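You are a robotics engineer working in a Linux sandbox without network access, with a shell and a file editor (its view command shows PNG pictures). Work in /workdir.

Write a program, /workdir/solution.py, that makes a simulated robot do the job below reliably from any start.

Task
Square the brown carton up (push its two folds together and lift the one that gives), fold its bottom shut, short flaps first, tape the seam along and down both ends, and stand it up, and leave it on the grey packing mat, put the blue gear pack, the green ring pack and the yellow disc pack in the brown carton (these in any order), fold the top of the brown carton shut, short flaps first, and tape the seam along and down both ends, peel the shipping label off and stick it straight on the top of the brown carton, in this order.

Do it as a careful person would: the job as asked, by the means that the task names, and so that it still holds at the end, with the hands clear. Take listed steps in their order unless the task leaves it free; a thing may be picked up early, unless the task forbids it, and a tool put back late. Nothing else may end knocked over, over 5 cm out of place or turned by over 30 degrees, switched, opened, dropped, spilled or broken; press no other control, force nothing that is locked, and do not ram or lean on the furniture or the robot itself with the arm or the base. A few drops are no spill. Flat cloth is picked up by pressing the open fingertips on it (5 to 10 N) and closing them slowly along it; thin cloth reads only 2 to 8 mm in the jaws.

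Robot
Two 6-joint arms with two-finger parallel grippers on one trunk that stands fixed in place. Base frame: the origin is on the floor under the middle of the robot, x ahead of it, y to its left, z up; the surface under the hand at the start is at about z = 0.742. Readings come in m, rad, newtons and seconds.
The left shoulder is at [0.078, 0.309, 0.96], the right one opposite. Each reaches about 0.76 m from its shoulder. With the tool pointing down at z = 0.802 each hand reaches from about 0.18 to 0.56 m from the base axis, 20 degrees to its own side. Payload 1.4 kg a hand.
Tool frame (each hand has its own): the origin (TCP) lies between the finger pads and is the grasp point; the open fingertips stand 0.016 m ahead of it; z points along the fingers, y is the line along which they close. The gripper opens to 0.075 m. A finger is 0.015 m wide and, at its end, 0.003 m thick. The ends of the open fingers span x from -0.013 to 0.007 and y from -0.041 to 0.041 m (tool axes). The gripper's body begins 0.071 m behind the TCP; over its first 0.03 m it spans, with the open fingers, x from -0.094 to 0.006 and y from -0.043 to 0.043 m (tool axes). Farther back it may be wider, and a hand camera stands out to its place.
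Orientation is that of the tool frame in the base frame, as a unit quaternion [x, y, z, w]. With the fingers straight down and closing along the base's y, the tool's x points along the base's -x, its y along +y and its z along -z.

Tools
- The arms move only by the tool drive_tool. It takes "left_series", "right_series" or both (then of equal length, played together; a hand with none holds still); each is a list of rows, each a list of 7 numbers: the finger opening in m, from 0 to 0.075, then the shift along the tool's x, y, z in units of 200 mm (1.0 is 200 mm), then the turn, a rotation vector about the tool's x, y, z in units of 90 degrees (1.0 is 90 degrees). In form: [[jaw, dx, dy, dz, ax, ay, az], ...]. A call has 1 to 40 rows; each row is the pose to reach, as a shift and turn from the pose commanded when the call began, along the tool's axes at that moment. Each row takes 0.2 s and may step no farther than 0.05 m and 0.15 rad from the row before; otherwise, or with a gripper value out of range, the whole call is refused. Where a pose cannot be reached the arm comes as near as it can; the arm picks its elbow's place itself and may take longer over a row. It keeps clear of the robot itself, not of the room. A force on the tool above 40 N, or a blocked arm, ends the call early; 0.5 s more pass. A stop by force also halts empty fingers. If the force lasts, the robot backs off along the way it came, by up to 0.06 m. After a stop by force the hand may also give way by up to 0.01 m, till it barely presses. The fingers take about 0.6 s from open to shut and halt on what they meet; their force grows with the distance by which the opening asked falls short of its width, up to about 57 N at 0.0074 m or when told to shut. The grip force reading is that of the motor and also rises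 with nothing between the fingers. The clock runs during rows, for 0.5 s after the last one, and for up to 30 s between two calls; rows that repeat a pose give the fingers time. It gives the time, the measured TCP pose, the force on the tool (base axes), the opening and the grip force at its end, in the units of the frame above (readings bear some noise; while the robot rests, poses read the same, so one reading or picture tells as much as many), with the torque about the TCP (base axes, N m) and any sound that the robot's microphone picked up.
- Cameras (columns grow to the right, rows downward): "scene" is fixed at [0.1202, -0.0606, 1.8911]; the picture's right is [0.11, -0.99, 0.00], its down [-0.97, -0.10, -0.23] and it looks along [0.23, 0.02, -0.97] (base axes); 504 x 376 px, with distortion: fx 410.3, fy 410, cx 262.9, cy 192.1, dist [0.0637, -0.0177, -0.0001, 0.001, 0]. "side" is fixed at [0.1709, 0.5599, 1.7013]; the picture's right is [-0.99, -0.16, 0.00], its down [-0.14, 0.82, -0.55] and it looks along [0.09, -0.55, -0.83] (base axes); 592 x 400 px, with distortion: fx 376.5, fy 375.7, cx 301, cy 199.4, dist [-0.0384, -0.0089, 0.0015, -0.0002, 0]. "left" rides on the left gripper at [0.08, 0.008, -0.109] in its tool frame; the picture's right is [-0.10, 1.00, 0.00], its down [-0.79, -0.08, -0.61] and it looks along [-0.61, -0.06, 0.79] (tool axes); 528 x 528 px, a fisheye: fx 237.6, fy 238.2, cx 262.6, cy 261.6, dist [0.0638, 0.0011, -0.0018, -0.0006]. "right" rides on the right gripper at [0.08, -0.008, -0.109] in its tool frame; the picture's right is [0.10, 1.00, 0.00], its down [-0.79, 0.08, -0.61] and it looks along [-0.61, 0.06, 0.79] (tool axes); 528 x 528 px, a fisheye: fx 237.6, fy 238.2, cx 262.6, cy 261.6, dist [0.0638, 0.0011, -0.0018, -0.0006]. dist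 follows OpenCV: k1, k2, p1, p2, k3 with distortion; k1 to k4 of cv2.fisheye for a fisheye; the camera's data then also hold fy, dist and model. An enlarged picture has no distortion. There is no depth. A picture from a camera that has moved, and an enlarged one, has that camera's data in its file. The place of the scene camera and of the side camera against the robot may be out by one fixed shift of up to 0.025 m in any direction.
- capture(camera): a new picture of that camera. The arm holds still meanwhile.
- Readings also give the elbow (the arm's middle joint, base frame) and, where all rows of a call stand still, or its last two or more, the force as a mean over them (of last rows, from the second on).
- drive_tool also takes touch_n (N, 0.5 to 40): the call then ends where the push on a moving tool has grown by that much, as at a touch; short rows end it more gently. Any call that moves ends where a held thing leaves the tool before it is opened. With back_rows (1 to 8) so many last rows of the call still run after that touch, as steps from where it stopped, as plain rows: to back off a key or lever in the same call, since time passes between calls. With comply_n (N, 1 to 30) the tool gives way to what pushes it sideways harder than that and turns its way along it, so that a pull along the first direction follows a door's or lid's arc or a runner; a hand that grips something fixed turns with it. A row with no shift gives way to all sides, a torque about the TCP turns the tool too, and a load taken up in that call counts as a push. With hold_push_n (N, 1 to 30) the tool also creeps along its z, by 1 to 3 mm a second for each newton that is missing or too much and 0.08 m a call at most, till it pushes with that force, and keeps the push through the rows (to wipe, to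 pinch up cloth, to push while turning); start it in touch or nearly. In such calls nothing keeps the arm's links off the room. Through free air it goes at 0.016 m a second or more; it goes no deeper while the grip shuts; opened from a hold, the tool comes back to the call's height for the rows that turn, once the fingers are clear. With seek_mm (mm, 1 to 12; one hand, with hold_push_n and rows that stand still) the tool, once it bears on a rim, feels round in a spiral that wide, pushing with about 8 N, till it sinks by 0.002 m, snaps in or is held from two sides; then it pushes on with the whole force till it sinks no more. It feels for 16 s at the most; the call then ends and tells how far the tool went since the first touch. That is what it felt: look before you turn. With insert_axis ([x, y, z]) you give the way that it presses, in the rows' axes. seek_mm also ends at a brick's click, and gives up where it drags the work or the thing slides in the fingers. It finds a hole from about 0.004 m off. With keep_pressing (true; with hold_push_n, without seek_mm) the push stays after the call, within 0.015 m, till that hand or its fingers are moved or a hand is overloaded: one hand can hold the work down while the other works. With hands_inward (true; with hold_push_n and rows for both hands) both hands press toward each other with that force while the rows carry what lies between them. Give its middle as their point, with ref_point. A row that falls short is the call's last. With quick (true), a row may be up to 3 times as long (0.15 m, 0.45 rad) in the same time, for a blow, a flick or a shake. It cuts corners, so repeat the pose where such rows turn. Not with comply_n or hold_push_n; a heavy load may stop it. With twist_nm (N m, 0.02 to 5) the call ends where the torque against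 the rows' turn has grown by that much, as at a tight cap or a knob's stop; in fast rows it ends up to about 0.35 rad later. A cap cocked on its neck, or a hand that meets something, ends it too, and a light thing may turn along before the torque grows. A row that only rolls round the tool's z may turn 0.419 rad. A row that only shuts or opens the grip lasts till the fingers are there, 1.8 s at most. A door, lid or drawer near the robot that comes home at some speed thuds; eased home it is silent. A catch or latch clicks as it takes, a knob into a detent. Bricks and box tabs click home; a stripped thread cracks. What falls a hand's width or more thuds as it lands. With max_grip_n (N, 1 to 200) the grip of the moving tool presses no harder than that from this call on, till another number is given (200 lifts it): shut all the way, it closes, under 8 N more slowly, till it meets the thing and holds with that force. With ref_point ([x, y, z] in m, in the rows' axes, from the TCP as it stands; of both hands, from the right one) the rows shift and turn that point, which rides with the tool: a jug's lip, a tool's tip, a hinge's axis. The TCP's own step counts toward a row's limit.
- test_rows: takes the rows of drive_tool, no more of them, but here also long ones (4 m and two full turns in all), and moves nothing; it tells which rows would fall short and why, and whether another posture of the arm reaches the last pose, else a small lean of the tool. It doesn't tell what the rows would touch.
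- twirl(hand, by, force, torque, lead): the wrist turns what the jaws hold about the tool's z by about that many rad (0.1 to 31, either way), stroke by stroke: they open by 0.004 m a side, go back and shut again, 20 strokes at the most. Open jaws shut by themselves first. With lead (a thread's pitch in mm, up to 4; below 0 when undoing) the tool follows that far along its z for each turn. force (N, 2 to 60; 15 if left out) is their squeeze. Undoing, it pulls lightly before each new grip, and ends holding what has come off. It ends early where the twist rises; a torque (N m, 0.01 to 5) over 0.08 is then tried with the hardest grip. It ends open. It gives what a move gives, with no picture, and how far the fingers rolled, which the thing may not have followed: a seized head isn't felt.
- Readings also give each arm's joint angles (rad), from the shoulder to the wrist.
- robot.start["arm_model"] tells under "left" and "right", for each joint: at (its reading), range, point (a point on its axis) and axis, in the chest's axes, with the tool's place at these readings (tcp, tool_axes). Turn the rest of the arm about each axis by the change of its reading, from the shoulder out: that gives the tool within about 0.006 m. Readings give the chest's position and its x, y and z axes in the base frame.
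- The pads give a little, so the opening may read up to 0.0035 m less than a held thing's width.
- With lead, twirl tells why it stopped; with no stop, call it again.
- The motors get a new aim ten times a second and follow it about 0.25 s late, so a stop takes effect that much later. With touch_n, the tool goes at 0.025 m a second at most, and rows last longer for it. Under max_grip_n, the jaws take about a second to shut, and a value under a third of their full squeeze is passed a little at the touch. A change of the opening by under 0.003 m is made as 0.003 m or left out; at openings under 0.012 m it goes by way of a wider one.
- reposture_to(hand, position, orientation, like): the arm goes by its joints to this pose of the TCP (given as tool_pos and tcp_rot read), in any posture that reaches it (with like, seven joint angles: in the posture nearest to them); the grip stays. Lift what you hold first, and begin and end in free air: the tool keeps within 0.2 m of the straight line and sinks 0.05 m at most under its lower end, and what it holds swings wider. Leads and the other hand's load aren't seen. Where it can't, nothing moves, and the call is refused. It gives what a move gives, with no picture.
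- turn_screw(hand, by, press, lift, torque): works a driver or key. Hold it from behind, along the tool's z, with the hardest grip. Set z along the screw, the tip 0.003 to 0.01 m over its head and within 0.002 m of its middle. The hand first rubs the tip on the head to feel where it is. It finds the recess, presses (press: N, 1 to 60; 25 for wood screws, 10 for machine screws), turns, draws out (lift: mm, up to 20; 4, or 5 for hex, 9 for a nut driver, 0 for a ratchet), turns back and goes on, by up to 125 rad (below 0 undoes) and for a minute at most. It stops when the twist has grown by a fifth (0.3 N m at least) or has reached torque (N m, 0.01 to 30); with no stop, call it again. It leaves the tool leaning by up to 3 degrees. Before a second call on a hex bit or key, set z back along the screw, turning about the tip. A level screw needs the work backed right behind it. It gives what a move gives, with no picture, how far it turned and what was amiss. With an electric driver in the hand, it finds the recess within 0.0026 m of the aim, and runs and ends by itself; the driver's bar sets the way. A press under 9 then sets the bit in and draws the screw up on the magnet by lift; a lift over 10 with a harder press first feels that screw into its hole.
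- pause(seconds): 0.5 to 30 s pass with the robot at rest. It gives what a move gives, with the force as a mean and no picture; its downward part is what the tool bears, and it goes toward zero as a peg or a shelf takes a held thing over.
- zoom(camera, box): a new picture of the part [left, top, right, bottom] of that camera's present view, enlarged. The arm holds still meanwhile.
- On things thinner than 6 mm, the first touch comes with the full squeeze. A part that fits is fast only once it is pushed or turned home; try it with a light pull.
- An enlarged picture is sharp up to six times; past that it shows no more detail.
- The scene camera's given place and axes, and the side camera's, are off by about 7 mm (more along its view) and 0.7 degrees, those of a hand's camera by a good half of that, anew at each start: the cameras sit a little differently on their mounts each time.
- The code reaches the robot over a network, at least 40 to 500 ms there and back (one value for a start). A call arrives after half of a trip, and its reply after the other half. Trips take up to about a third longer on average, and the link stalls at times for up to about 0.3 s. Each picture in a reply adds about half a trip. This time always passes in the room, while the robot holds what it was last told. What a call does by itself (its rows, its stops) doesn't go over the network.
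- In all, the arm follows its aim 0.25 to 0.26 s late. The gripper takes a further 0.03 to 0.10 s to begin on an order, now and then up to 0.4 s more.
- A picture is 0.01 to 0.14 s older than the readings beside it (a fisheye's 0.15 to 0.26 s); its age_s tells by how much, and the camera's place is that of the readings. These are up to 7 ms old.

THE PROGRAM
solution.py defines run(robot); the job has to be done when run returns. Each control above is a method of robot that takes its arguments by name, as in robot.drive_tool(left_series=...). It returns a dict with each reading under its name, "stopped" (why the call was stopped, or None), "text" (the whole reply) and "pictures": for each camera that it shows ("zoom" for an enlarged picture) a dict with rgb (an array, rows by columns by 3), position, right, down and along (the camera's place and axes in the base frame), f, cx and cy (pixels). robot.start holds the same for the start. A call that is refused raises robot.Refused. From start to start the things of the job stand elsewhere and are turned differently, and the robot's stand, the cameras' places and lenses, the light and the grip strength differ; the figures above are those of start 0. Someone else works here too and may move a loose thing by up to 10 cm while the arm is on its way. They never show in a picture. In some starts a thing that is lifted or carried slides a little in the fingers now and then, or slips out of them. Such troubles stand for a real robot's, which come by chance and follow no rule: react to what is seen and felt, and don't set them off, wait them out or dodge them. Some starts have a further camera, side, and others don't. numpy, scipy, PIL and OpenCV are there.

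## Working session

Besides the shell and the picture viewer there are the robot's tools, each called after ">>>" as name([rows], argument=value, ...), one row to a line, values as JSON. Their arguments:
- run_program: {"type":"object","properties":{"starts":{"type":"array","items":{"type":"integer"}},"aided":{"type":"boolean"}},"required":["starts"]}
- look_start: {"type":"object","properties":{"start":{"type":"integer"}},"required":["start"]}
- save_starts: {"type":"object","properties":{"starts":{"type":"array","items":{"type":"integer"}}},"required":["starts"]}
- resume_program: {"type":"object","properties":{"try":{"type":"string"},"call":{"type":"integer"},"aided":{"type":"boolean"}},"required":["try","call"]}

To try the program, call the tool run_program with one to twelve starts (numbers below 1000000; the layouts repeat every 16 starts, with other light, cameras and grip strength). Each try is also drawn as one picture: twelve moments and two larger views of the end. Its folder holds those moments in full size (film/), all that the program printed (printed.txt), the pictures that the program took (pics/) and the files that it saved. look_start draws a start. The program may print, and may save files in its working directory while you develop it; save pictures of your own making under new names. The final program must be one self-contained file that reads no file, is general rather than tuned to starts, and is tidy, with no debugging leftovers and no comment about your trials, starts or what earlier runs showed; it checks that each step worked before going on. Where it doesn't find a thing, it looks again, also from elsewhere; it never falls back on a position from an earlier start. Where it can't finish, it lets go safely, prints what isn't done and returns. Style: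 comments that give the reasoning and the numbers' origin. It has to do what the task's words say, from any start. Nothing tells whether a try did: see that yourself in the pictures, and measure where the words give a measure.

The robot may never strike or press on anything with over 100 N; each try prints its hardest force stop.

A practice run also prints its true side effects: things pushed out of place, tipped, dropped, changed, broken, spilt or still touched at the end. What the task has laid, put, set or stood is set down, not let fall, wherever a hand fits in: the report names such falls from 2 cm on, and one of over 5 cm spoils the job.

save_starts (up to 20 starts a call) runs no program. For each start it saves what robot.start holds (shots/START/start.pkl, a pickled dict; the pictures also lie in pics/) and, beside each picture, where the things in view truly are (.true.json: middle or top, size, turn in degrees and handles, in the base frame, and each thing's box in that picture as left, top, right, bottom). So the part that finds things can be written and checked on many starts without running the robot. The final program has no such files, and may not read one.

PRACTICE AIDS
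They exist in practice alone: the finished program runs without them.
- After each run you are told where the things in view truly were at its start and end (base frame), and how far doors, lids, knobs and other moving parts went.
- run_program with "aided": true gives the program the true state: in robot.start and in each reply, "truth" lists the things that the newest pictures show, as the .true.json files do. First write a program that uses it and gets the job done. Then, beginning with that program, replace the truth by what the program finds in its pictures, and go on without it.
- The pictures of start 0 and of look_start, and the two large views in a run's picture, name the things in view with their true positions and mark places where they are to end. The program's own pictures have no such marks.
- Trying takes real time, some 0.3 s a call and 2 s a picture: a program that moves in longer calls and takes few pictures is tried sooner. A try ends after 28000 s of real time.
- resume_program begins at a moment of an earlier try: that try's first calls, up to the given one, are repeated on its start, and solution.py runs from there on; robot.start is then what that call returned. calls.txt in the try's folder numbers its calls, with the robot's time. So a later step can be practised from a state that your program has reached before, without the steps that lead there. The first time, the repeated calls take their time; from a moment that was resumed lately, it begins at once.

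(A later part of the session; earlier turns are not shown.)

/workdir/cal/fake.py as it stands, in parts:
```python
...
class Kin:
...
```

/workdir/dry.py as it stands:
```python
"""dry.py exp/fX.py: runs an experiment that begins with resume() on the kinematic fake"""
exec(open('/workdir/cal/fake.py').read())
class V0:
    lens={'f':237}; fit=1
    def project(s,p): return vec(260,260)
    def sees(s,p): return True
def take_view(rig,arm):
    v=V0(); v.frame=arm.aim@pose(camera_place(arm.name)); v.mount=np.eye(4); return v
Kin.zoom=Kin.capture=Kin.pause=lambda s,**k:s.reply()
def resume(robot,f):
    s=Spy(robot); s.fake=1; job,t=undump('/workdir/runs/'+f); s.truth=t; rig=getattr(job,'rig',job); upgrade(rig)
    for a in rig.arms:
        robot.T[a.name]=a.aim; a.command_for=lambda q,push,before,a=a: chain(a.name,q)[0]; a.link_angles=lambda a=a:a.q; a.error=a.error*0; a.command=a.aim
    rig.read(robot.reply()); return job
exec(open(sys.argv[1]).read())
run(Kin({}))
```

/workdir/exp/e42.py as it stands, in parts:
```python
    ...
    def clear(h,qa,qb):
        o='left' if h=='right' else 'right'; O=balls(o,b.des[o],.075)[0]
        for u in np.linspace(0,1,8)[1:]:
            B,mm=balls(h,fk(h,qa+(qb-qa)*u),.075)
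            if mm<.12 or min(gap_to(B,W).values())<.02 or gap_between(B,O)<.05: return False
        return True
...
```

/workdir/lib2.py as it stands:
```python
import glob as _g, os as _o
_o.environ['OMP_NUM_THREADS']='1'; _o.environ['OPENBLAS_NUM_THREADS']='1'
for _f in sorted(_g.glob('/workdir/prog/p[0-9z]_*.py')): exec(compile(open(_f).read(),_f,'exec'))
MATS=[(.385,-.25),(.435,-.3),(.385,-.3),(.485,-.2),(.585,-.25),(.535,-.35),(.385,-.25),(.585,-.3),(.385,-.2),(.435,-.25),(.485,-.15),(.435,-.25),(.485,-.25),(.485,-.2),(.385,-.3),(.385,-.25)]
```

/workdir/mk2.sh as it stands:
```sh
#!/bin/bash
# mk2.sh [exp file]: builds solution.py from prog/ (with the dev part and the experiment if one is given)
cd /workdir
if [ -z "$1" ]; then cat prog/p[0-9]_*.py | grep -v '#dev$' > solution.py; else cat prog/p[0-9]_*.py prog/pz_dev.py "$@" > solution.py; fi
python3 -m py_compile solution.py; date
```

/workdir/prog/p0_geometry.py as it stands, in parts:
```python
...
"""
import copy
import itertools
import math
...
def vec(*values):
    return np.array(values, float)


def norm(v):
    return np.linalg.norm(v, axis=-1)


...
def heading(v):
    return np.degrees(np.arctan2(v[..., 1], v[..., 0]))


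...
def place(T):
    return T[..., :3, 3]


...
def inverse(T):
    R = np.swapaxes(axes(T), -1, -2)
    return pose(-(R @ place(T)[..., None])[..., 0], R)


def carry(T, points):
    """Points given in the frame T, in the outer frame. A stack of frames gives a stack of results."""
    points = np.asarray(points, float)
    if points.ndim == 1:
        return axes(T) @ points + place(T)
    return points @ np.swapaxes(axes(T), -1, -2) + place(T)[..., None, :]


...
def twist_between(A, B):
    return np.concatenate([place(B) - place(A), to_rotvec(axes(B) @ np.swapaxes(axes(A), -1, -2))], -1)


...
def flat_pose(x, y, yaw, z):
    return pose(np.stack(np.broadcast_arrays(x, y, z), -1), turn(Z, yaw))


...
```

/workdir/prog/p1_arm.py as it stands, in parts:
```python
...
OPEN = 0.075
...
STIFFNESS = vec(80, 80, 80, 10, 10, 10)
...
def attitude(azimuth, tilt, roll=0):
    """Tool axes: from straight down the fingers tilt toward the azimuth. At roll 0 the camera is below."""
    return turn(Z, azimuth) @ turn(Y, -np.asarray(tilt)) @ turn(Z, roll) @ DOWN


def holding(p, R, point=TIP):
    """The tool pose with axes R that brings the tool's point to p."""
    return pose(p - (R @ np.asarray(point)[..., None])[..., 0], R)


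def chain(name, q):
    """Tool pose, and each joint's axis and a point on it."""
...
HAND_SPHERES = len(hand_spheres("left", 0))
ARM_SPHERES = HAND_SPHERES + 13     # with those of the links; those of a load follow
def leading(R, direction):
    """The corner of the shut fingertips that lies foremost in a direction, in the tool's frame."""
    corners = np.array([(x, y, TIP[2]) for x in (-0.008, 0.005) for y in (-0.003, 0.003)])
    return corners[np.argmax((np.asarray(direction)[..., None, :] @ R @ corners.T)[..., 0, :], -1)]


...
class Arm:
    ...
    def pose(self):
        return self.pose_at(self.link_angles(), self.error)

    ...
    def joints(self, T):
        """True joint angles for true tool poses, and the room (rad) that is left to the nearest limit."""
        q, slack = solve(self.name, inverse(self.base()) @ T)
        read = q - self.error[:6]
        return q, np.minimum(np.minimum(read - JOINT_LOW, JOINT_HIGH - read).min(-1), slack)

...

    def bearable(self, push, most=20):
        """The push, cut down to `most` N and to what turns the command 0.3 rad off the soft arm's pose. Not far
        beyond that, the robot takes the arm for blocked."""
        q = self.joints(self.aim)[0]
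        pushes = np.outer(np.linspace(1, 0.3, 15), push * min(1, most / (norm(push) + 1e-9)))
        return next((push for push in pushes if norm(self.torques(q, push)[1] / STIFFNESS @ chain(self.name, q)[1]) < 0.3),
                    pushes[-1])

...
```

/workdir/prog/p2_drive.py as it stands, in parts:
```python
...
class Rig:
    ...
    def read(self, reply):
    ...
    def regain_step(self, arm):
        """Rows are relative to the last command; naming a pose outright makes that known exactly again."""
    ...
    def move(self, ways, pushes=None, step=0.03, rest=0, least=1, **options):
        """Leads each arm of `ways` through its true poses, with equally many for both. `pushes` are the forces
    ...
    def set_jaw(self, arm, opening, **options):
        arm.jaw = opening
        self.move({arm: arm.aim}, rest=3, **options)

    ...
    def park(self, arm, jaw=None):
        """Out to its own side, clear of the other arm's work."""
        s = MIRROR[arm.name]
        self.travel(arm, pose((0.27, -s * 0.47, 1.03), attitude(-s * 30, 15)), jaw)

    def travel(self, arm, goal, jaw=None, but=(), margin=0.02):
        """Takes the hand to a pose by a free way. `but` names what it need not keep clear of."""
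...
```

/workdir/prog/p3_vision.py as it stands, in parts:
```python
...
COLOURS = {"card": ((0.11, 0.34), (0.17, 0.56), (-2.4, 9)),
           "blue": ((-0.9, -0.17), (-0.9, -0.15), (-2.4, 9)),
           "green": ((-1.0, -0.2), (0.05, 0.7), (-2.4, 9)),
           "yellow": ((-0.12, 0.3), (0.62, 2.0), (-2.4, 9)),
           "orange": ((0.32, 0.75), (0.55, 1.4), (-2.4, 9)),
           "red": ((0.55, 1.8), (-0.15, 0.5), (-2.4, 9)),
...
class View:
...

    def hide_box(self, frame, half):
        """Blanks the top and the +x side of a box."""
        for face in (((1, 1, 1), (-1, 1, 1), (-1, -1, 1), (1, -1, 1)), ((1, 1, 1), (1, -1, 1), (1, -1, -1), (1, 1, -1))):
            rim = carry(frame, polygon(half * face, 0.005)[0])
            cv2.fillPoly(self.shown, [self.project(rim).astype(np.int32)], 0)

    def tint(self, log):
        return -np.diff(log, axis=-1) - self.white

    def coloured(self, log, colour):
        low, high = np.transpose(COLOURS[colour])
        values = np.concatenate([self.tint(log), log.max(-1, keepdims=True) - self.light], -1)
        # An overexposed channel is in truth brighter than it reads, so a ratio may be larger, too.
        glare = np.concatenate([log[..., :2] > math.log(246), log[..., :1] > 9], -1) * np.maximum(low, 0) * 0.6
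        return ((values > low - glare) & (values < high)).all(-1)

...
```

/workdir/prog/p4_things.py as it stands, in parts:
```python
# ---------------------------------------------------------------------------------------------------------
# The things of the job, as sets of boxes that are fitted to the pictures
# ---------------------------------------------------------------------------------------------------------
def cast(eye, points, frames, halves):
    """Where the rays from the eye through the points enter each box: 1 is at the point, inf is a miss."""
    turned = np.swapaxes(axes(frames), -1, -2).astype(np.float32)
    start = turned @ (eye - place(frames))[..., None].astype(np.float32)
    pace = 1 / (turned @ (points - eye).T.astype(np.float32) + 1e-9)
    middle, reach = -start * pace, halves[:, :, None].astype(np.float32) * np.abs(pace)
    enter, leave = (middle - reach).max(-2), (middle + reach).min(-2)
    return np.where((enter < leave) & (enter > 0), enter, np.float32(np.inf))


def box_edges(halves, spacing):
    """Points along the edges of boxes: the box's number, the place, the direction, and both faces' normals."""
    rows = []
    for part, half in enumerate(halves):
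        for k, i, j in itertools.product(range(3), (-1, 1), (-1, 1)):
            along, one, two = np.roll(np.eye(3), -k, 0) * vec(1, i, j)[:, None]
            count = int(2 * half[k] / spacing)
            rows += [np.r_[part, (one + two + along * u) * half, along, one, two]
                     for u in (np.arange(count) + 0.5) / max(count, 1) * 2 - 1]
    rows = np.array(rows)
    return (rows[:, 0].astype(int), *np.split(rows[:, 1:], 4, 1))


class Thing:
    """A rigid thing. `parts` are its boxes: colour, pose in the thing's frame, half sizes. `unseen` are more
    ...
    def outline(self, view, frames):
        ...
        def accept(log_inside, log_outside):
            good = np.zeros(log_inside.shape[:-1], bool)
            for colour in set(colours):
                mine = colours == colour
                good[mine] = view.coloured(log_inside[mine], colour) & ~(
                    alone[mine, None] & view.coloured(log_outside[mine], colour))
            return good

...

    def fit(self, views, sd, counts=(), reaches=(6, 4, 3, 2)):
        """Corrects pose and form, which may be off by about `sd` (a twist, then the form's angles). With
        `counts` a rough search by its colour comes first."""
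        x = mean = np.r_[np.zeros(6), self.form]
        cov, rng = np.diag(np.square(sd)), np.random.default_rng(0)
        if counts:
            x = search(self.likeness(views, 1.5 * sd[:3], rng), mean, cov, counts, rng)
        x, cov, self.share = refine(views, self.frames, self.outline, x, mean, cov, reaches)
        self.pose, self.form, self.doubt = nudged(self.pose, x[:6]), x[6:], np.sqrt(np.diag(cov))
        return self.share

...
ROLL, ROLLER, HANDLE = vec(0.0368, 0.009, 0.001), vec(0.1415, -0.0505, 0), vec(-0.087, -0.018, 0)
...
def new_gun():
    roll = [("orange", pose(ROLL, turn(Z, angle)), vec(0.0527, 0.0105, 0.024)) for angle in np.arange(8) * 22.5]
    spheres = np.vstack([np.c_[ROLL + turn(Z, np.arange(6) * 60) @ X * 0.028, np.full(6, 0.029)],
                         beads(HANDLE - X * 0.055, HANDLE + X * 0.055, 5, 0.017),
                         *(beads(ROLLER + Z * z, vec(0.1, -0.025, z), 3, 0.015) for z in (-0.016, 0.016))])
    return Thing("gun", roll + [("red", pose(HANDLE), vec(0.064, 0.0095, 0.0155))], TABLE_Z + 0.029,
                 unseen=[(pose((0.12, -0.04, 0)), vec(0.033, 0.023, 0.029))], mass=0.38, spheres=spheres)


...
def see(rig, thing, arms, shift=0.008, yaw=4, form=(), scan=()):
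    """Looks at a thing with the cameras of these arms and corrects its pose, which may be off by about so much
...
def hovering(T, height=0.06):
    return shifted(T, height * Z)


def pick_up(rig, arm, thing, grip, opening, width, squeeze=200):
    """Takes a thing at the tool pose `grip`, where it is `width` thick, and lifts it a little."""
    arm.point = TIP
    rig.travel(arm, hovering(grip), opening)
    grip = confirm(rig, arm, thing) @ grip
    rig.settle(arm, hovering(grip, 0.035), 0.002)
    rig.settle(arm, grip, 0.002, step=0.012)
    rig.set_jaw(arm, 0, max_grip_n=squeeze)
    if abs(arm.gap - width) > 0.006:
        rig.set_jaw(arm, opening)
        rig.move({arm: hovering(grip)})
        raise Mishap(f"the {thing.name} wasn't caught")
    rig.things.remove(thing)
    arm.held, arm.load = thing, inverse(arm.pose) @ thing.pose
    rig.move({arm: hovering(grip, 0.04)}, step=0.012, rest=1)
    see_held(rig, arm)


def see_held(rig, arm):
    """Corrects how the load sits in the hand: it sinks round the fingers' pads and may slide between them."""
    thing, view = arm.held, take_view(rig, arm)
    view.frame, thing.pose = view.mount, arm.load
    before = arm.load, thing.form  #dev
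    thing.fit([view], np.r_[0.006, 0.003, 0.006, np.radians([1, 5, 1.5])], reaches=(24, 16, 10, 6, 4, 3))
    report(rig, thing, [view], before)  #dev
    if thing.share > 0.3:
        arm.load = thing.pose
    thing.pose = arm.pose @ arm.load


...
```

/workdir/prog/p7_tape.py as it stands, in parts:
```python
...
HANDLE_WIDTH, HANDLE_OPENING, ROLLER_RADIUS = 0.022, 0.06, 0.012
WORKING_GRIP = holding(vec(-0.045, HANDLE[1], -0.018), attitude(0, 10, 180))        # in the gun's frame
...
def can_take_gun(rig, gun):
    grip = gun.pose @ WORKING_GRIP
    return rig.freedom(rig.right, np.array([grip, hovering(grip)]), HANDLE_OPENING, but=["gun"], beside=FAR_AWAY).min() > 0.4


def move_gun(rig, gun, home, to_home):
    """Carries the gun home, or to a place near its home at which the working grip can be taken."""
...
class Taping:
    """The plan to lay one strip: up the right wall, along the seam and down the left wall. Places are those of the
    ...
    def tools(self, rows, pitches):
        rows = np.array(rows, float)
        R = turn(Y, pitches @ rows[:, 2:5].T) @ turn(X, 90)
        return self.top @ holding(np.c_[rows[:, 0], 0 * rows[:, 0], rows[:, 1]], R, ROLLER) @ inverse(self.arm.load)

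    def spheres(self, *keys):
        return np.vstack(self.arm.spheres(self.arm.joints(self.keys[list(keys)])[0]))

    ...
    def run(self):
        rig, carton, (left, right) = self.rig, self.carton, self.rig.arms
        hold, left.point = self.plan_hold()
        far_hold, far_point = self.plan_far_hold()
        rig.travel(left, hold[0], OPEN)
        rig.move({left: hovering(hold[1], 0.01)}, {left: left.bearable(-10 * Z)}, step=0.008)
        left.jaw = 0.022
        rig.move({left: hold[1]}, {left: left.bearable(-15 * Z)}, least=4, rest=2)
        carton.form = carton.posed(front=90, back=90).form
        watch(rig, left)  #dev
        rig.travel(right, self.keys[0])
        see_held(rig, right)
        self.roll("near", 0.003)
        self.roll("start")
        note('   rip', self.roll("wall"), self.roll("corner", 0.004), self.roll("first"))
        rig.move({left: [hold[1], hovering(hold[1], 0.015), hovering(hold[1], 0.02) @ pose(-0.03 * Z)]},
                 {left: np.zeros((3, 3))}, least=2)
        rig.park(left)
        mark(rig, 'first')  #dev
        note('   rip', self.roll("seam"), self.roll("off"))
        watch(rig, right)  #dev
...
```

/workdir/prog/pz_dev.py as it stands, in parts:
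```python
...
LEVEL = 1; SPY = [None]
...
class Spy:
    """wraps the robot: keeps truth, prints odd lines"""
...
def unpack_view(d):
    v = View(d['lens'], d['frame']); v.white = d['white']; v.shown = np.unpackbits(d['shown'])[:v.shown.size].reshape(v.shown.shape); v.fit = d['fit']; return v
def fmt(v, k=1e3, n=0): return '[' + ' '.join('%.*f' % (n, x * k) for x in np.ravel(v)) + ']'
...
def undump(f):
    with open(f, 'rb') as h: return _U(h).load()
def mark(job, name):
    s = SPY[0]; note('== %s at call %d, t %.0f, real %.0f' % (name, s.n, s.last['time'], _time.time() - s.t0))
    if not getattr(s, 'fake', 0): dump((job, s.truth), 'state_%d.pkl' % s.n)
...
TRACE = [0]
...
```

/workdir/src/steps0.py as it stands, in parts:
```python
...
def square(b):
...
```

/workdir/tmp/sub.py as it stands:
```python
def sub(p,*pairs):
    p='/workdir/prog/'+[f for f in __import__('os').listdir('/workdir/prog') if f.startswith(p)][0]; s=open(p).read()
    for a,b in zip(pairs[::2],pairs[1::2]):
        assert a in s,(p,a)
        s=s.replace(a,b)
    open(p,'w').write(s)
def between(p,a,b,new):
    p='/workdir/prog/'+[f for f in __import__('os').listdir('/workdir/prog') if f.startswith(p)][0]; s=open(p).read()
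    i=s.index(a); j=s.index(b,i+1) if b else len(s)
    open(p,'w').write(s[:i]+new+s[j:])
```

View /workdir/tmp/a.png

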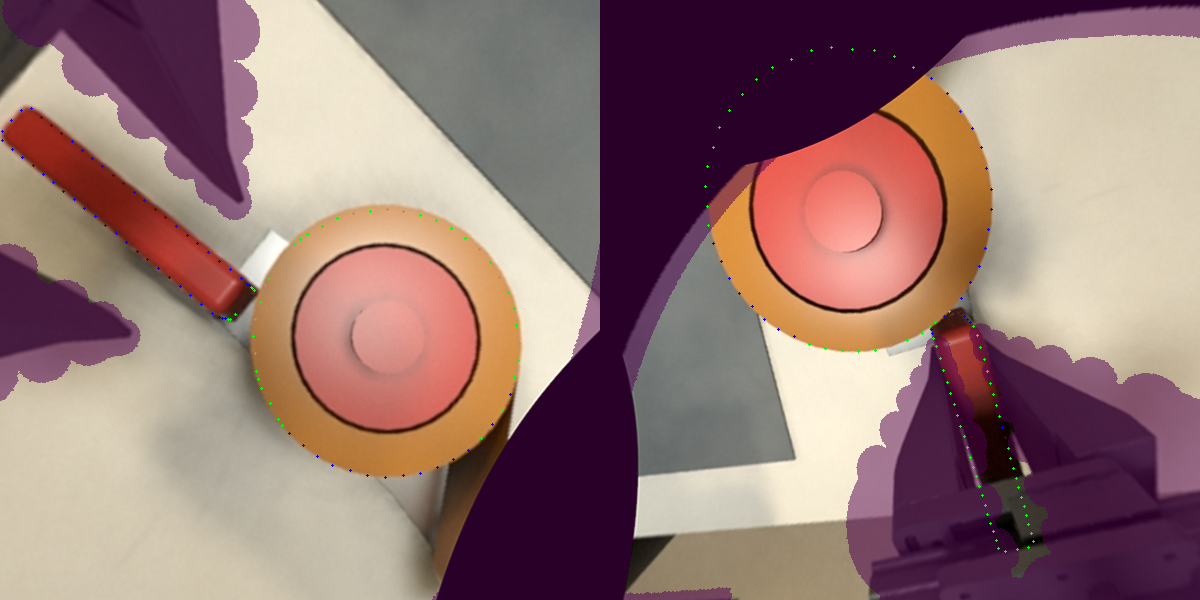

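```bash
cd /workdir && python3 - <<'E'
exec(open('/workdir/tmp/sub.py').read())
between('p3','    def hide_box','    def tint','''    def hide_box(self, frame, half):
        """Blanks a box, patch by patch of its top and its +x side, since straight lines are bent in the picture."""
        rim = np.array([(x, 0, 1) for x in np.linspace(-1, 1, 8)] + [(1, 0, -1)])
        pixels = self.project(carry(frame, half * (rim + np.linspace(-Y, Y, 20)[:, None])))
        for i, j in np.ndindex(19, 8):
            patch = pixels[i:i + 2, j:j + 2].reshape(4, 2)
            if norm(patch - (self.lens["cx"], self.lens["cy"])).min() < 1.3 * self.lens["f"]:
                cv2.fillConvexPoly(self.shown, cv2.convexHull(patch.astype(np.int32)), 0)

''')
sub('p3','''    def coloured(self, log, colour):
        low, high = np.transpose(COLOURS[colour])
''','''    def coloured(self, log, colour, pale=False):
        """Which pixels have the colour. With `pale`, a strong colour may be washed out by its gloss."""
        low, high = np.transpose(COLOURS[colour])
        if pale and colour not in ("card", "dark", "white"):
            low[:2], high[:2] = np.minimum(low, 0.4 * low)[:2], np.maximum(high, 0.4 * high)[:2]
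''')
sub('p4',"view.coloured(log_inside[mine], colour) & ~(","view.coloured(log_inside[mine], colour, pale=True) & ~(",
"vec(0.0527, 0.0105, 0.024)","vec(0.053, 0.0106, 0.024)",
'''    def fit(self, views, sd, counts=(), reaches=(6, 4, 3, 2)):
        """Corrects pose and form, which may be off by about `sd` (a twist, then the form's angles). With
        `counts` a rough search by its colour comes first."""
        x = mean = np.r_[np.zeros(6), self.form]
        cov, rng = np.diag(np.square(sd)), np.random.default_rng(0)
''','''    def fit(self, views, sd, counts=(), reaches=(6, 4, 3, 2), pivot=None):
        """Corrects pose and form, which may be off by about `sd` (a twist about its origin or a `pivot`, then the
        form's angles). With `counts` a rough search by its colour comes first."""
        x = mean = np.r_[np.zeros(6), self.form]
        modes = np.diag(sd)
        modes[3:6, :3] = 0 if pivot is None else np.cross(modes[3:6, 3:6], place(self.pose) - pivot)
        cov, rng = modes.T @ modes, np.random.default_rng(0)
''',
"thing.fit([view], np.r_[0.006, 0.003, 0.006, np.radians([1, 5, 1.5])], reaches=(24, 16, 10, 6, 4, 3))",
"thing.fit([view], np.r_[0.004, 0.002, 0.002, np.radians([0.5, 4, 1])], reaches=(24, 16, 10, 6, 4, 3), pivot=0 * Z)")
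E
cat > tmp/s6.py <<'E'
exec(open('/workdir/cal/replay.py').read())
class S: fake=1
SPY[0]=S
print(fmt(place(inverse(WORKING_GRIP))))
for f in sys.argv[1:]:
    d=undump(f); v=unpack_view(d['views'][0]); c=new_gun(); c.pose=inverse(WORKING_GRIP)
    if v.shown.mean()<.05: v.shown=sh
    sh=v.shown
    c.fit([v], np.r_[0.004, 0.002, 0.002, np.radians([0.5, 4, 1])], reaches=(24, 16, 10, 6, 4, 3), pivot=0 * Z)
    print(f[-12:],'%.2f'%c.share,fmt(place(c.pose),n=1),fmt(np.degrees(twist_between(inverse(WORKING_GRIP),c.pose)[3:]),1,1),fmt(carry(c.pose,ROLLER),n=1))
E
python3 tmp/s6.py runs/082_start22/look_260.pkl runs/085_start22/look*.pkl
```

```text
[47 -18 6]
look_260.pkl 0.50 [45.6 -20.5 4.5] [0.0 1.2 -0.1] [185.6 29.8 26.0]
look_263.pkl 0.47 [45.9 -20.4 4.4] [0.0 1.3 -0.2] [185.9 29.7 25.8]
look_265.pkl 0.42 [45.9 -20.6 4.5] [0.0 1.1 -0.3] [185.9 29.1 26.6]
look_267.pkl 0.45 [46.2 -20.3 4.3] [0.0 0.8 -0.2] [186.0 29.8 26.9]
look_269.pkl 0.51 [46.2 -20.0 4.6] [0.0 1.0 -0.1] [186.0 30.3 26.7]
look_271.pkl 0.42 [46.4 -20.1 4.6] [-0.0 1.1 -0.1] [186.3 30.1 26.3]
look_273.pkl 0.42 [46.7 -20.3 4.5] [-0.1 1.7 -0.1] [186.8 30.1 24.8]
look_275.pkl 0.52 [46.5 -19.7 4.5] [0.0 1.0 0.0] [186.2 30.9 26.6]
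look_277.pkl 0.54 [46.5 -18.9 4.7] [-0.1 1.0 0.0] [186.3 31.6 26.7]
look_279.pkl 0.55 [46.6 -18.8 4.4] [-0.1 1.1 0.0] [186.4 31.8 26.2]
look_281.pkl 0.58 [46.0 -18.6 4.6] [-0.0 0.8 -0.5] [186.1 30.8 27.3]
look_283.pkl 0.65 [46.7 -18.2 4.4] [-0.1 1.4 -0.2] [186.8 31.8 25.5]
look_285.pkl 0.56 [45.7 -18.2 4.6] [-0.0 1.0 -0.1] [185.6 32.0 26.7]
look_287.pkl 0.53 [45.7 -17.7 4.5] [-0.0 0.9 0.0] [185.4 32.8 26.8]
look_289.pkl 0.56 [46.2 -17.6 4.6] [-0.0 1.1 0.1] [185.9 33.1 26.4]
```

```bash
cd /workdir && python3 - <<'E'
exec(open('/workdir/tmp/sub.py').read())
sub('p7','''        rig.travel(left, hold[0], OPEN)
''','''        rig.travel(right, self.keys[0])
        rig.travel(left, hold[0], OPEN)
''','''        rig.travel(right, self.keys[0])
        see_held''','''        see_held''')
open('/workdir/prog/p9_job.py','w').write('''

# ---------------------------------------------------------------------------------------------------------
# The job
# ---------------------------------------------------------------------------------------------------------
def back_off(rig):
    """After a mishap: takes note of a load that has slipped out, and draws both hands clear."""
    for arm in rig.arms:
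        if arm.held and arm.gap < 0.01:
            thing, arm.held, fell = arm.held, None, arm.pose @ arm.load
            thing.pose = flat_pose(*place(fell)[:2], heading(fell[:3, 0]), thing.rest_z)
            rig.things.append(thing)
        if not arm.in_step:
            rig.regain_step(arm)
        with contextlib.suppress(Mishap):
            rig.move({arm: arm.pose}, {arm: 0 * Z}, least=2)
            if not arm.held and arm.gap > 0.001:
                rig.set_jaw(arm, max(arm.gap, 0.025))
            if place(arm.aim)[2] < 1:
                away = hovering(arm.aim @ pose(-0.02 * Z * (not arm.held)), 0.02)
                way = [T for T in (away, hovering(away, 0.04)) if arm.joints(T)[1] > 0.05]
                rig.move({arm: way or arm.aim}, step=0.012)
    for arm in rig.arms:
        if not arm.held:
            with contextlib.suppress(Mishap):
                rig.park(arm)
''')
sub('p0','import copy\n','import contextlib\nimport copy\n')
E
cat > exp/f11.py <<'E'

def run(robot):
    global LEVEL; LEVEL=3
    rig=resume(robot,'082_start22/state_260.pkl'); L,R=rig.arms; carton=rig.things[0]; gun=R.held; gun.__dict__.update({k:v for k,v in new_gun().__dict__.items() if k in ('halves','edges')})
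    R.load=inverse(WORKING_GRIP); TRACE[:]=1,'b'
    for k in range(3):
        try:
            if not R.held:
                see(rig,gun,[R],.03,20)
                if not can_take_gun(rig,gun): move_gun(rig,gun,rig.stand,False); see(rig,gun,[R])
                pick_up(rig,R,gun,gun.pose@WORKING_GRIP,HANDLE_OPENING,HANDLE_WIDTH); mark(rig,'gun')
            Taping(rig,carton).run(); mark(rig,'taped'); break
        except Mishap as e:
            print(e)
            if R.gap>.01: break
            back_off(rig)
E
python3 dry.py exp/f11.py | tail -3; ./mk2.sh exp/f11.py
```

```text
   rip False False
   rip False
== taped at call 38, t 0, real 1
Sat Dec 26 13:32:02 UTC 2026
```

>>> resume_program(try="082_start22", call=260, aided=true)

```text
start 22: the program ran to its end; ended at 538 s after 125 calls; force stops 0; side effects: pk carton front bottom is still touched; pk gun is still touched; picture: runs/086_start22/film.png
truly, at the start (base frame, m): grey packing mat top [0.385, -0.25, 0.742], turned -90.0 degrees; blue gear pack middle [0.365, 0.194, 0.754], turned -23.0 degrees; brown carton inside top [0.38, -0.178, 0.82], turned -172.0 degrees; green ring pack middle [0.233, 0.035, 0.755], turned -68.0 degrees; yellow disc pack middle [0.452, 0.069, 0.754], turned 3.0 degrees; shipping label middle [0.55, 0.064, 0.815], turned -101.0 degrees; brown carton left wall middle [0.42, -0.217, 0.75], turned to 2.0 degrees (shut 90.0, open 0.0); brown carton left bottom flap middle [0.409, -0.133, 0.75], turned to 0.0 degrees (shut 90.0, open 0.0); brown carton left top flap middle [0.432, -0.302, 0.75], turned to 0.0 degrees (shut 90.0, open 0.0); brown carton front bottom flap middle [0.374, -0.134, 0.744], turned to 0.0 degrees (shut 90.0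, open 0.0); brown carton front top flap middle [0.397, -0.31, 0.744], turned to 0.0 degrees (shut 90.0, open 0.0); brown carton back wall middle [0.237, -0.242, 0.753], turned to 178.0 degrees (shut 90.0, open 0.0); brown carton back bottom flap middle [0.225, -0.154, 0.753], turned to 0.0 degrees (shut 90.0, open 0.0); brown carton back top flap middle [0.249, -0.33, 0.753], turned to 0.0 degrees (shut 90.0, open 0.0); brown carton right bottom flap middle [0.191, -0.163, 0.746], turned to -0.0 degrees (shut 90.0, open 0.0); leaflet middle [0.707, -0.406, 0.873], turned -94.0 degrees
truly, at the end (base frame, m): brown carton middle [0.34, -0.174, 0.868], turned -83.0 degrees; blue gear pack middle [0.365, 0.194, 0.754], turned -23.0 degrees; brown carton inside top [0.416, -0.165, 0.913], turned -83.0 degrees; green ring pack middle [0.233, 0.035, 0.755], turned -68.0 degrees; yellow disc pack middle [0.452, 0.069, 0.754], turned 3.0 degrees; shipping label middle [0.55, 0.064, 0.815], turned -101.0 degrees; brown carton front bottom flap middle [0.378, -0.169, 0.919], turned to 90.6 degrees (shut 90.0, open 0.0); brown carton left bottom flap middle [0.406, -0.094, 0.907], turned to 102.4 degrees (shut 90.0, open 0.0); red tape gun middle [0.383, 0.09, 0.982], turned -83.0 degrees; brown carton back bottom flap middle [0.455, -0.167, 0.919], turned to 90.6 degrees (shut 90.0, open 0.0); brown carton left wall middle [0.403, -0.057, 0.868], turned to 87.4 degrees (shut 90.0, open 0.0); brown carton right bottom flap middle [0.427, -0.242, 0.907], turned to 102.5 degrees (shut 90.0, open 0.0); brown carton back wall middle [0.493, -0.162, 0.868], turned to 92.6 degrees (shut 90.0, open 0.0); brown carton front top flap middle [0.341, -0.174, 0.78], turned to 1.4 degrees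 (shut 90.0, open 0.0); brown carton left top flap middle [0.403, -0.058, 0.784], turned to 1.0 degrees (shut 90.0, open 0.0); brown carton right wall middle [0.43, -0.279, 0.868], turned to 87.4 degrees (shut 90.0, open 0.0)
truly, parts that move: brown carton left wall turns from 90 (shut) to 0 (open) degrees: 2 at the start, 2 to 87.4 on the way, 87.4 at the end; brown carton left bottom flap turns from 90 (shut) to 0 (open) degrees: 0 at the start, 0 to 102.4 on the way, 102.4 at the end; brown carton left top flap turns from 90 (shut) to 0 (open) degrees: 0 at the start, 0 to 1.1 on the way, 1 at the end; brown carton front bottom flap turns from 90 (shut) to 0 (open) degrees: 0 at the start, 0 to 90.6 on the way, 90.6 at the end; brown carton front top flap turns from 90 (shut) to 0 (open) degrees: 0 at the start, 0 to 2.6 on the way, 1.4 at the end; brown carton back wall turns from 90 (shut) to 0 (open) degrees: 178 at the start, 92.6 to 178 on the way, 92.6 at the end; brown carton back bottom flap turns from 90 (shut) to 0 (open) degrees: 0 at the start, 0 to 90.7 on the way, 90.6 at the end; brown carton back top flap turns from 90 (shut) to 0 (open) degrees: 0 at the start, 0 to 1.8 on the way, 1.7 at the end
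7 0] [2 1] rip [340 -174 868] -83 t90 bbf=91 fbf=91 lbf=102 rbf=102 rw=87
    339 seam [-5 12] [-11 2 -0] [1 0] rip [340 -174 868] -83 t90 bbf=91 fbf=91 lbf=102 rbf=102 rw=87
    341 seam [-5 12] [-13 3 -0] [-0 0] rip [340 -174 868] -83 t90 bbf=91 fbf=91 lbf=102 rbf=102 rw=87
    343 seam [-30 12] [1 0 -0] [-0 0] rip [340 -174 868] -83 t90 bbf=91 fbf=91 lbf=102 rbf=102 rw=87
    345 seam [-55 12] [10 -2 -1] [1 0] rip [340 -174 868] -83 t90 bbf=91 fbf=91 lbf=102 rbf=102 rw=87
    347 seam [-55 12] [2 -2 -1] [1 1] rip [340 -174 868] -83 t90 bbf=91 fbf=91 lbf=102 rbf=102 rw=87
    349 seam [-80 12] [-7 0 -1] [0 1] rip [340 -174 868] -83 t90 bbf=91 fbf=91 lbf=102 rbf=102 rw=87
    351 seam [-80 12] [-7 1 -1] [-1 0] rip [340 -174 868] -83 t90 bbf=91 fbf=91 lbf=102 rbf=102 rw=87
    353 seam [-80 12] [-8 1 -1] [-1 0] rip [340 -174 868] -83 t90 bbf=91 fbf=91 lbf=102 rbf=102 rw=87
    355 seam [-80 12] [-5 1 -1] [-2 0] rip [340 -174 868] -83 t90 bbf=91 fbf=91 lbf=102 rbf=102 rw=87
    357 seam [-100 12] [14 -3 -2] [-0 1] rip [340 -174 868] -83 t90 bbf=91 fbf=91 lbf=102 rbf=102 rw=87
    359 seam [-100 12] [13 -4 -1] [1 1] rip [340 -174 868] -83 t90 bbf=91 fbf=91 lbf=102 rbf=102 rw=87
    361 seam [-100 12] [3 -3 -1] [1 1] rip [340 -174 868] -83 t90 bbf=91 fbf=91 lbf=102 rbf=102 rw=87
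    363 off [-115 14] [-13 1 -1] [-0 1]  [340 -174 868] -83 t90 bbf=91 fbf=91 lbf=102 rbf=102 rw=87
    365 off [-115 14] [-13 3 -0] [-2 1]  [340 -174 868] -83 t90 bbf=91 fbf=91 lbf=102 rbf=102 rw=87
    367 off [-115 14] [1 0 3] [-1 1]  [340 -174 868] -83 t90 bbf=91 fbf=91 lbf=102 rbf=102 rw=87
    369 off [-145 12] [13 -2 -0] [0 1]  [340 -174 868] -83 t90 bbf=91 fbf=91 lbf=102 rbf=102 rw=87
    371 off [-145 12] [10 -2 4] [1 1]  [340 -174 868] -83 t90 bbf=91 fbf=91 lbf=102 rbf=102 rw=87
    373 off [-145 12] [-0 1 3] [1 1]  [340 -174 868] -83 t90 bbf=91 fbf=91 lbf=102 rbf=102 rw=87
    375 off [-145 -2] [-16 10 -13] [-1 0]  [340 -174 868] -83 t90 bbf=91 fbf=91 lbf=102 rbf=102 rw=87
    377 off [-145 -2] [1 0 3] [-1 0]  [340 -174 868] -83 t90 bbf=91 fbf=91 lbf=102 rbf=102 rw=87
    379 off [-137 -12] [-0 -2 -1] [-1 0]  [340 -174 868] -83 t90 bbf=91 fbf=91 lbf=102 rbf=102 rw=87
   rip True False
   watch 380 r[-2 0 -1][-1 -5 -3] bbf=91 fbf=91 lbf=102 rbf=102 btf=2 ftf=1 ltf=1 rtf=0 bw=93 lw=87 rw=87
   >> 385 ['right hand out of reach, approached as far as the arm can: row 2 (row 2: the arm would meet the other arm; short by 0.017 m and 0.07 rad)']
a move was cut short (out of reach)
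```

```bash
cd /workdir && head -50 runs/086*/printed.txt | cut -c1-170
```

```text
   plan r draw the tape 1.00 [100 62 8]
   plan l hold the flaps 1.00 [-69 1 39]
   plan l hold the carton 1.00 [-40 -48 -2 41 -80]
   watch 266 l[-1 7 1][1 -0 18] bbf=91 fbf=91 lbf=102 rbf=102 btf=1 ftf=3 ltf=1 rtf=0 bw=93 lw=87 rw=87
  saw 267 gun 0.47 [45 -18 5] yaw 0.0 [] moved [-2 0 -1] [-0.0 0.8 0.0]
    269 near [146 -58] [-4 -3 -2] [0 0]  [339 -174 868] -83 t90 bbf=91 fbf=91 lbf=102 rbf=102 rw=87
    271 near [146 -58] [-5 -2 -1] [0 1]  [339 -174 868] -83 t90 bbf=91 fbf=91 lbf=102 rbf=102 rw=87
    273 start [125 -58] [3 1 1] [0 0]  [339 -174 868] -83 t90 bbf=91 fbf=91 lbf=102 rbf=102 rw=87
    275 wall [125 -40] [3 2 0] [0 0] rip [339 -174 868] -83 t90 bbf=91 fbf=91 lbf=102 rbf=102 rw=87
    277 wall [126 -22] [3 0 -2] [0 0] rip [339 -174 868] -83 t90 bbf=91 fbf=91 lbf=102 rbf=102 rw=87
    279 corner [125 -6] [2 2 1] [0 0] rip [340 -174 868] -83 t90 bbf=91 fbf=91 lbf=102 rbf=102 rw=87
    281 corner [122 2] [-24 -0 9] [-2 0] rip [340 -174 868] -83 t90 bbf=91 fbf=91 lbf=102 rbf=102 rw=87
    283 corner [122 2] [-34 -5 9] [-5 1] rip [340 -174 868] -83 t90 bbf=91 fbf=91 lbf=102 rbf=102 rw=87
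    285 corner [122 2] [-32 -5 9] [-7 1] rip [340 -174 868] -83 t90 bbf=91 fbf=91 lbf=102 rbf=102 rw=87
    287 corner [122 2] [-32 -4 9] [-7 2] rip [340 -174 868] -83 t90 bbf=91 fbf=91 lbf=102 rbf=102 rw=87
    289 corner [115 8] [29 -31 -30] [-3 5] rip [340 -174 868] -83 t90 bbf=91 fbf=91 lbf=102 rbf=102 rw=87
    291 corner [115 8] [10 -21 -24] [-0 7] rip [340 -174 868] -83 t90 bbf=91 fbf=91 lbf=102 rbf=102 rw=87
    293 corner [115 8] [9 -1 -7] [1 7] rip [340 -174 868] -83 t90 bbf=91 fbf=91 lbf=102 rbf=102 rw=87
    295 corner [115 8] [-14 5 3] [-1 6] rip [340 -174 868] -83 t90 bbf=91 fbf=91 lbf=102 rbf=102 rw=87
    297 corner [106 12] [10 7 -4] [1 6] rip [340 -174 868] -83 t90 bbf=91 fbf=91 lbf=102 rbf=102 rw=87
    299 corner [106 12] [13 4 -7] [2 5] rip [340 -174 868] -83 t90 bbf=91 fbf=91 lbf=102 rbf=102 rw=87
    301 corner [106 12] [14 4 -7] [4 5] rip [340 -174 868] -83 t90 bbf=91 fbf=91 lbf=102 rbf=102 rw=87
    303 corner [106 12] [15 4 -7] [5 4] rip [340 -174 868] -83 t90 bbf=91 fbf=91 lbf=102 rbf=102 rw=87
    305 first [85 12] [-54 2 -1] [-1 4] rip [340 -174 868] -83 t90 bbf=91 fbf=91 lbf=102 rbf=102 rw=87
    307 first [85 12] [-16 6 -0] [-3 3] rip [340 -174 868] -83 t90 bbf=91 fbf=91 lbf=102 rbf=102 rw=87
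    309 first [85 12] [12 5 -0] [-1 3] rip [340 -174 868] -83 t90 bbf=91 fbf=91 lbf=102 rbf=102 rw=87
    311 first [85 12] [14 5 -0] [0 2] rip [340 -174 868] -83 t90 bbf=91 fbf=91 lbf=102 rbf=102 rw=87
    313 first [65 12] [-4 6 0] [-0 2] rip [340 -174 868] -83 t90 bbf=91 fbf=91 lbf=102 rbf=102 rw=87
    315 first [65 12] [-4 7 0] [-1 1] rip [340 -174 868] -83 t90 bbf=91 fbf=91 lbf=102 rbf=102 rw=87
    317 first [65 12] [-4 7 1] [-1 0] rip [340 -174 868] -83 t90 bbf=91 fbf=91 lbf=102 rbf=102 rw=87
    319 first [65 12] [-3 7 1] [-1 -1] rip [340 -174 868] -83 t90 bbf=91 fbf=91 lbf=102 rbf=102 rw=87
    321 first [45 12] [14 -2 0] [0 -0] rip [340 -174 868] -83 t90 bbf=91 fbf=91 lbf=102 rbf=102 rw=87
    323 first [45 12] [14 -3 -0] [2 -0] rip [340 -174 868] -83 t90 bbf=91 fbf=91 lbf=102 rbf=102 rw=87
    325 first [45 12] [4 -1 0] [2 0] rip [340 -174 868] -83 t90 bbf=91 fbf=91 lbf=102 rbf=102 rw=87
   rip True True True
== first at call 327, t 485, real 170
    329 seam [20 12] [-28 7 -0] [-1 -1] rip [340 -174 868] -83 t90 bbf=91 fbf=91 lbf=102 rbf=102 rw=87
    331 seam [20 12] [-8 3 -0] [-2 -1] rip [340 -174 868] -83 t90 bbf=91 fbf=91 lbf=102 rbf=102 rw=87
    333 seam [20 12] [4 -1 -0] [-1 -1] rip [340 -174 868] -83 t90 bbf=91 fbf=91 lbf=102 rbf=102 rw=87
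    335 seam [-5 12] [22 -7 -0] [1 -0] rip [340 -174 868] -83 t90 bbf=91 fbf=91 lbf=102 rbf=102 rw=87
    337 seam [-5 12] [11 -7 0] [2 1] rip [340 -174 868] -83 t90 bbf=91 fbf=91 lbf=102 rbf=102 rw=87
    339 seam [-5 12] [-11 2 -0] [1 0] rip [340 -174 868] -83 t90 bbf=91 fbf=91 lbf=102 rbf=102 rw=87
    341 seam [-5 12] [-13 3 -0] [-0 0] rip [340 -174 868] -83 t90 bbf=91 fbf=91 lbf=102 rbf=102 rw=87
    343 seam [-30 12] [1 0 -0] [-0 0] rip [340 -174 868] -83 t90 bbf=91 fbf=91 lbf=102 rbf=102 rw=87
    345 seam [-55 12] [10 -2 -1] [1 0] rip [340 -174 868] -83 t90 bbf=91 fbf=91 lbf=102 rbf=102 rw=87
    347 seam [-55 12] [2 -2 -1] [1 1] rip [340 -174 868] -83 t90 bbf=91 fbf=91 lbf=102 rbf=102 rw=87
    349 seam [-80 12] [-7 0 -1] [0 1] rip [340 -174 868] -83 t90 bbf=91 fbf=91 lbf=102 rbf=102 rw=87
    351 seam [-80 12] [-7 1 -1] [-1 0] rip [340 -174 868] -83 t90 bbf=91 fbf=91 lbf=102 rbf=102 rw=87
    353 seam [-80 12] [-8 1 -1] [-1 0] rip [340 -174 868] -83 t90 bbf=91 fbf=91 lbf=102 rbf=102 rw=87
    355 seam [-80 12] [-5 1 -1] [-2 0] rip [340 -174 868] -83 t90 bbf=91 fbf=91 lbf=102 rbf=102 rw=87
```

```bash
cd /workdir && python3 - <<'E'
exec(open('/workdir/tmp/sub.py').read())
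sub('p1','''    def bearable(''','''    def overreach(self, T, point, push):
        """The poses to which the tool would spring if what it pushes on were gone. The robot keeps the two arms
        apart by these."""
        q = self.joints(T)[0]
        tool, joint_axes, pivots = chain(self.name, q)
        levers = place(tool @ pose(point))[..., None, :] - pivots
        return self.tool(q + (np.cross(levers, push) * joint_axes).sum(-1) / STIFFNESS)

    def bearable(''')
E
cat > tmp/c1.py <<'E'
exec(open('/workdir/cal/fake.py').read()); LEVEL=0
s=Spy(Kin({})); s.fake=1
rig,T=undump('/workdir/runs/086_start22/state_327.pkl'); L,R=rig.arms; carton=rig.things[0]
t=Taping(rig,carton); t.pitches=vec(100,62,8)
Rm=attitude(-2,41,-80); H=t.top@holding(vec(-.04,-.048,0),Rm,leading(Rm,-Z))
A=t.top[:3,0]
for fl,fr in((0,0),(11,0),(11,1),(11,2),(11,4.5)):
    Tr=t.tools(t.stretches['far'][:1],t.pitches)[0]
    a=L.spheres(L.joints(L.overreach(H,leading(Rm,-Z),-Z*fl))[0],0); b=R.spheres(R.joints(R.overreach(Tr,carry(R.load,ROLLER),A*fr))[0])[:ARM_SPHERES]
    D=norm(a[:,None,:3]-b[None,:,:3])-a[:,None,3]-b[None,:,3]; print(fl,fr,D.min(),np.unravel_index(D.argmin(),D.shape),HAND_SPHERES)
E
python3 tmp/c1.py; grep -n "" runs/086_start22/calls.txt | tail -7
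```

```text
0 0 0.03919410047406131 (np.int64(84), np.int64(82)) 76
11 0 0.030678207588949437 (np.int64(83), np.int64(82)) 76
11 1 0.02999517289958626 (np.int64(83), np.int64(82)) 76
11 2 0.029339129723126696 (np.int64(83), np.int64(82)) 76
11 4.5 0.026385967582111425 (np.int64(84), np.int64(82)) 76
379:379 522.7 s capture
380:380 522.9 s capture
381:381 532.1 s drive_tool
382:382 534.5 s drive_tool
383:383 535.9 s drive_tool
384:384 537.3 s drive_tool
385:385 538.3 s drive_tool
```

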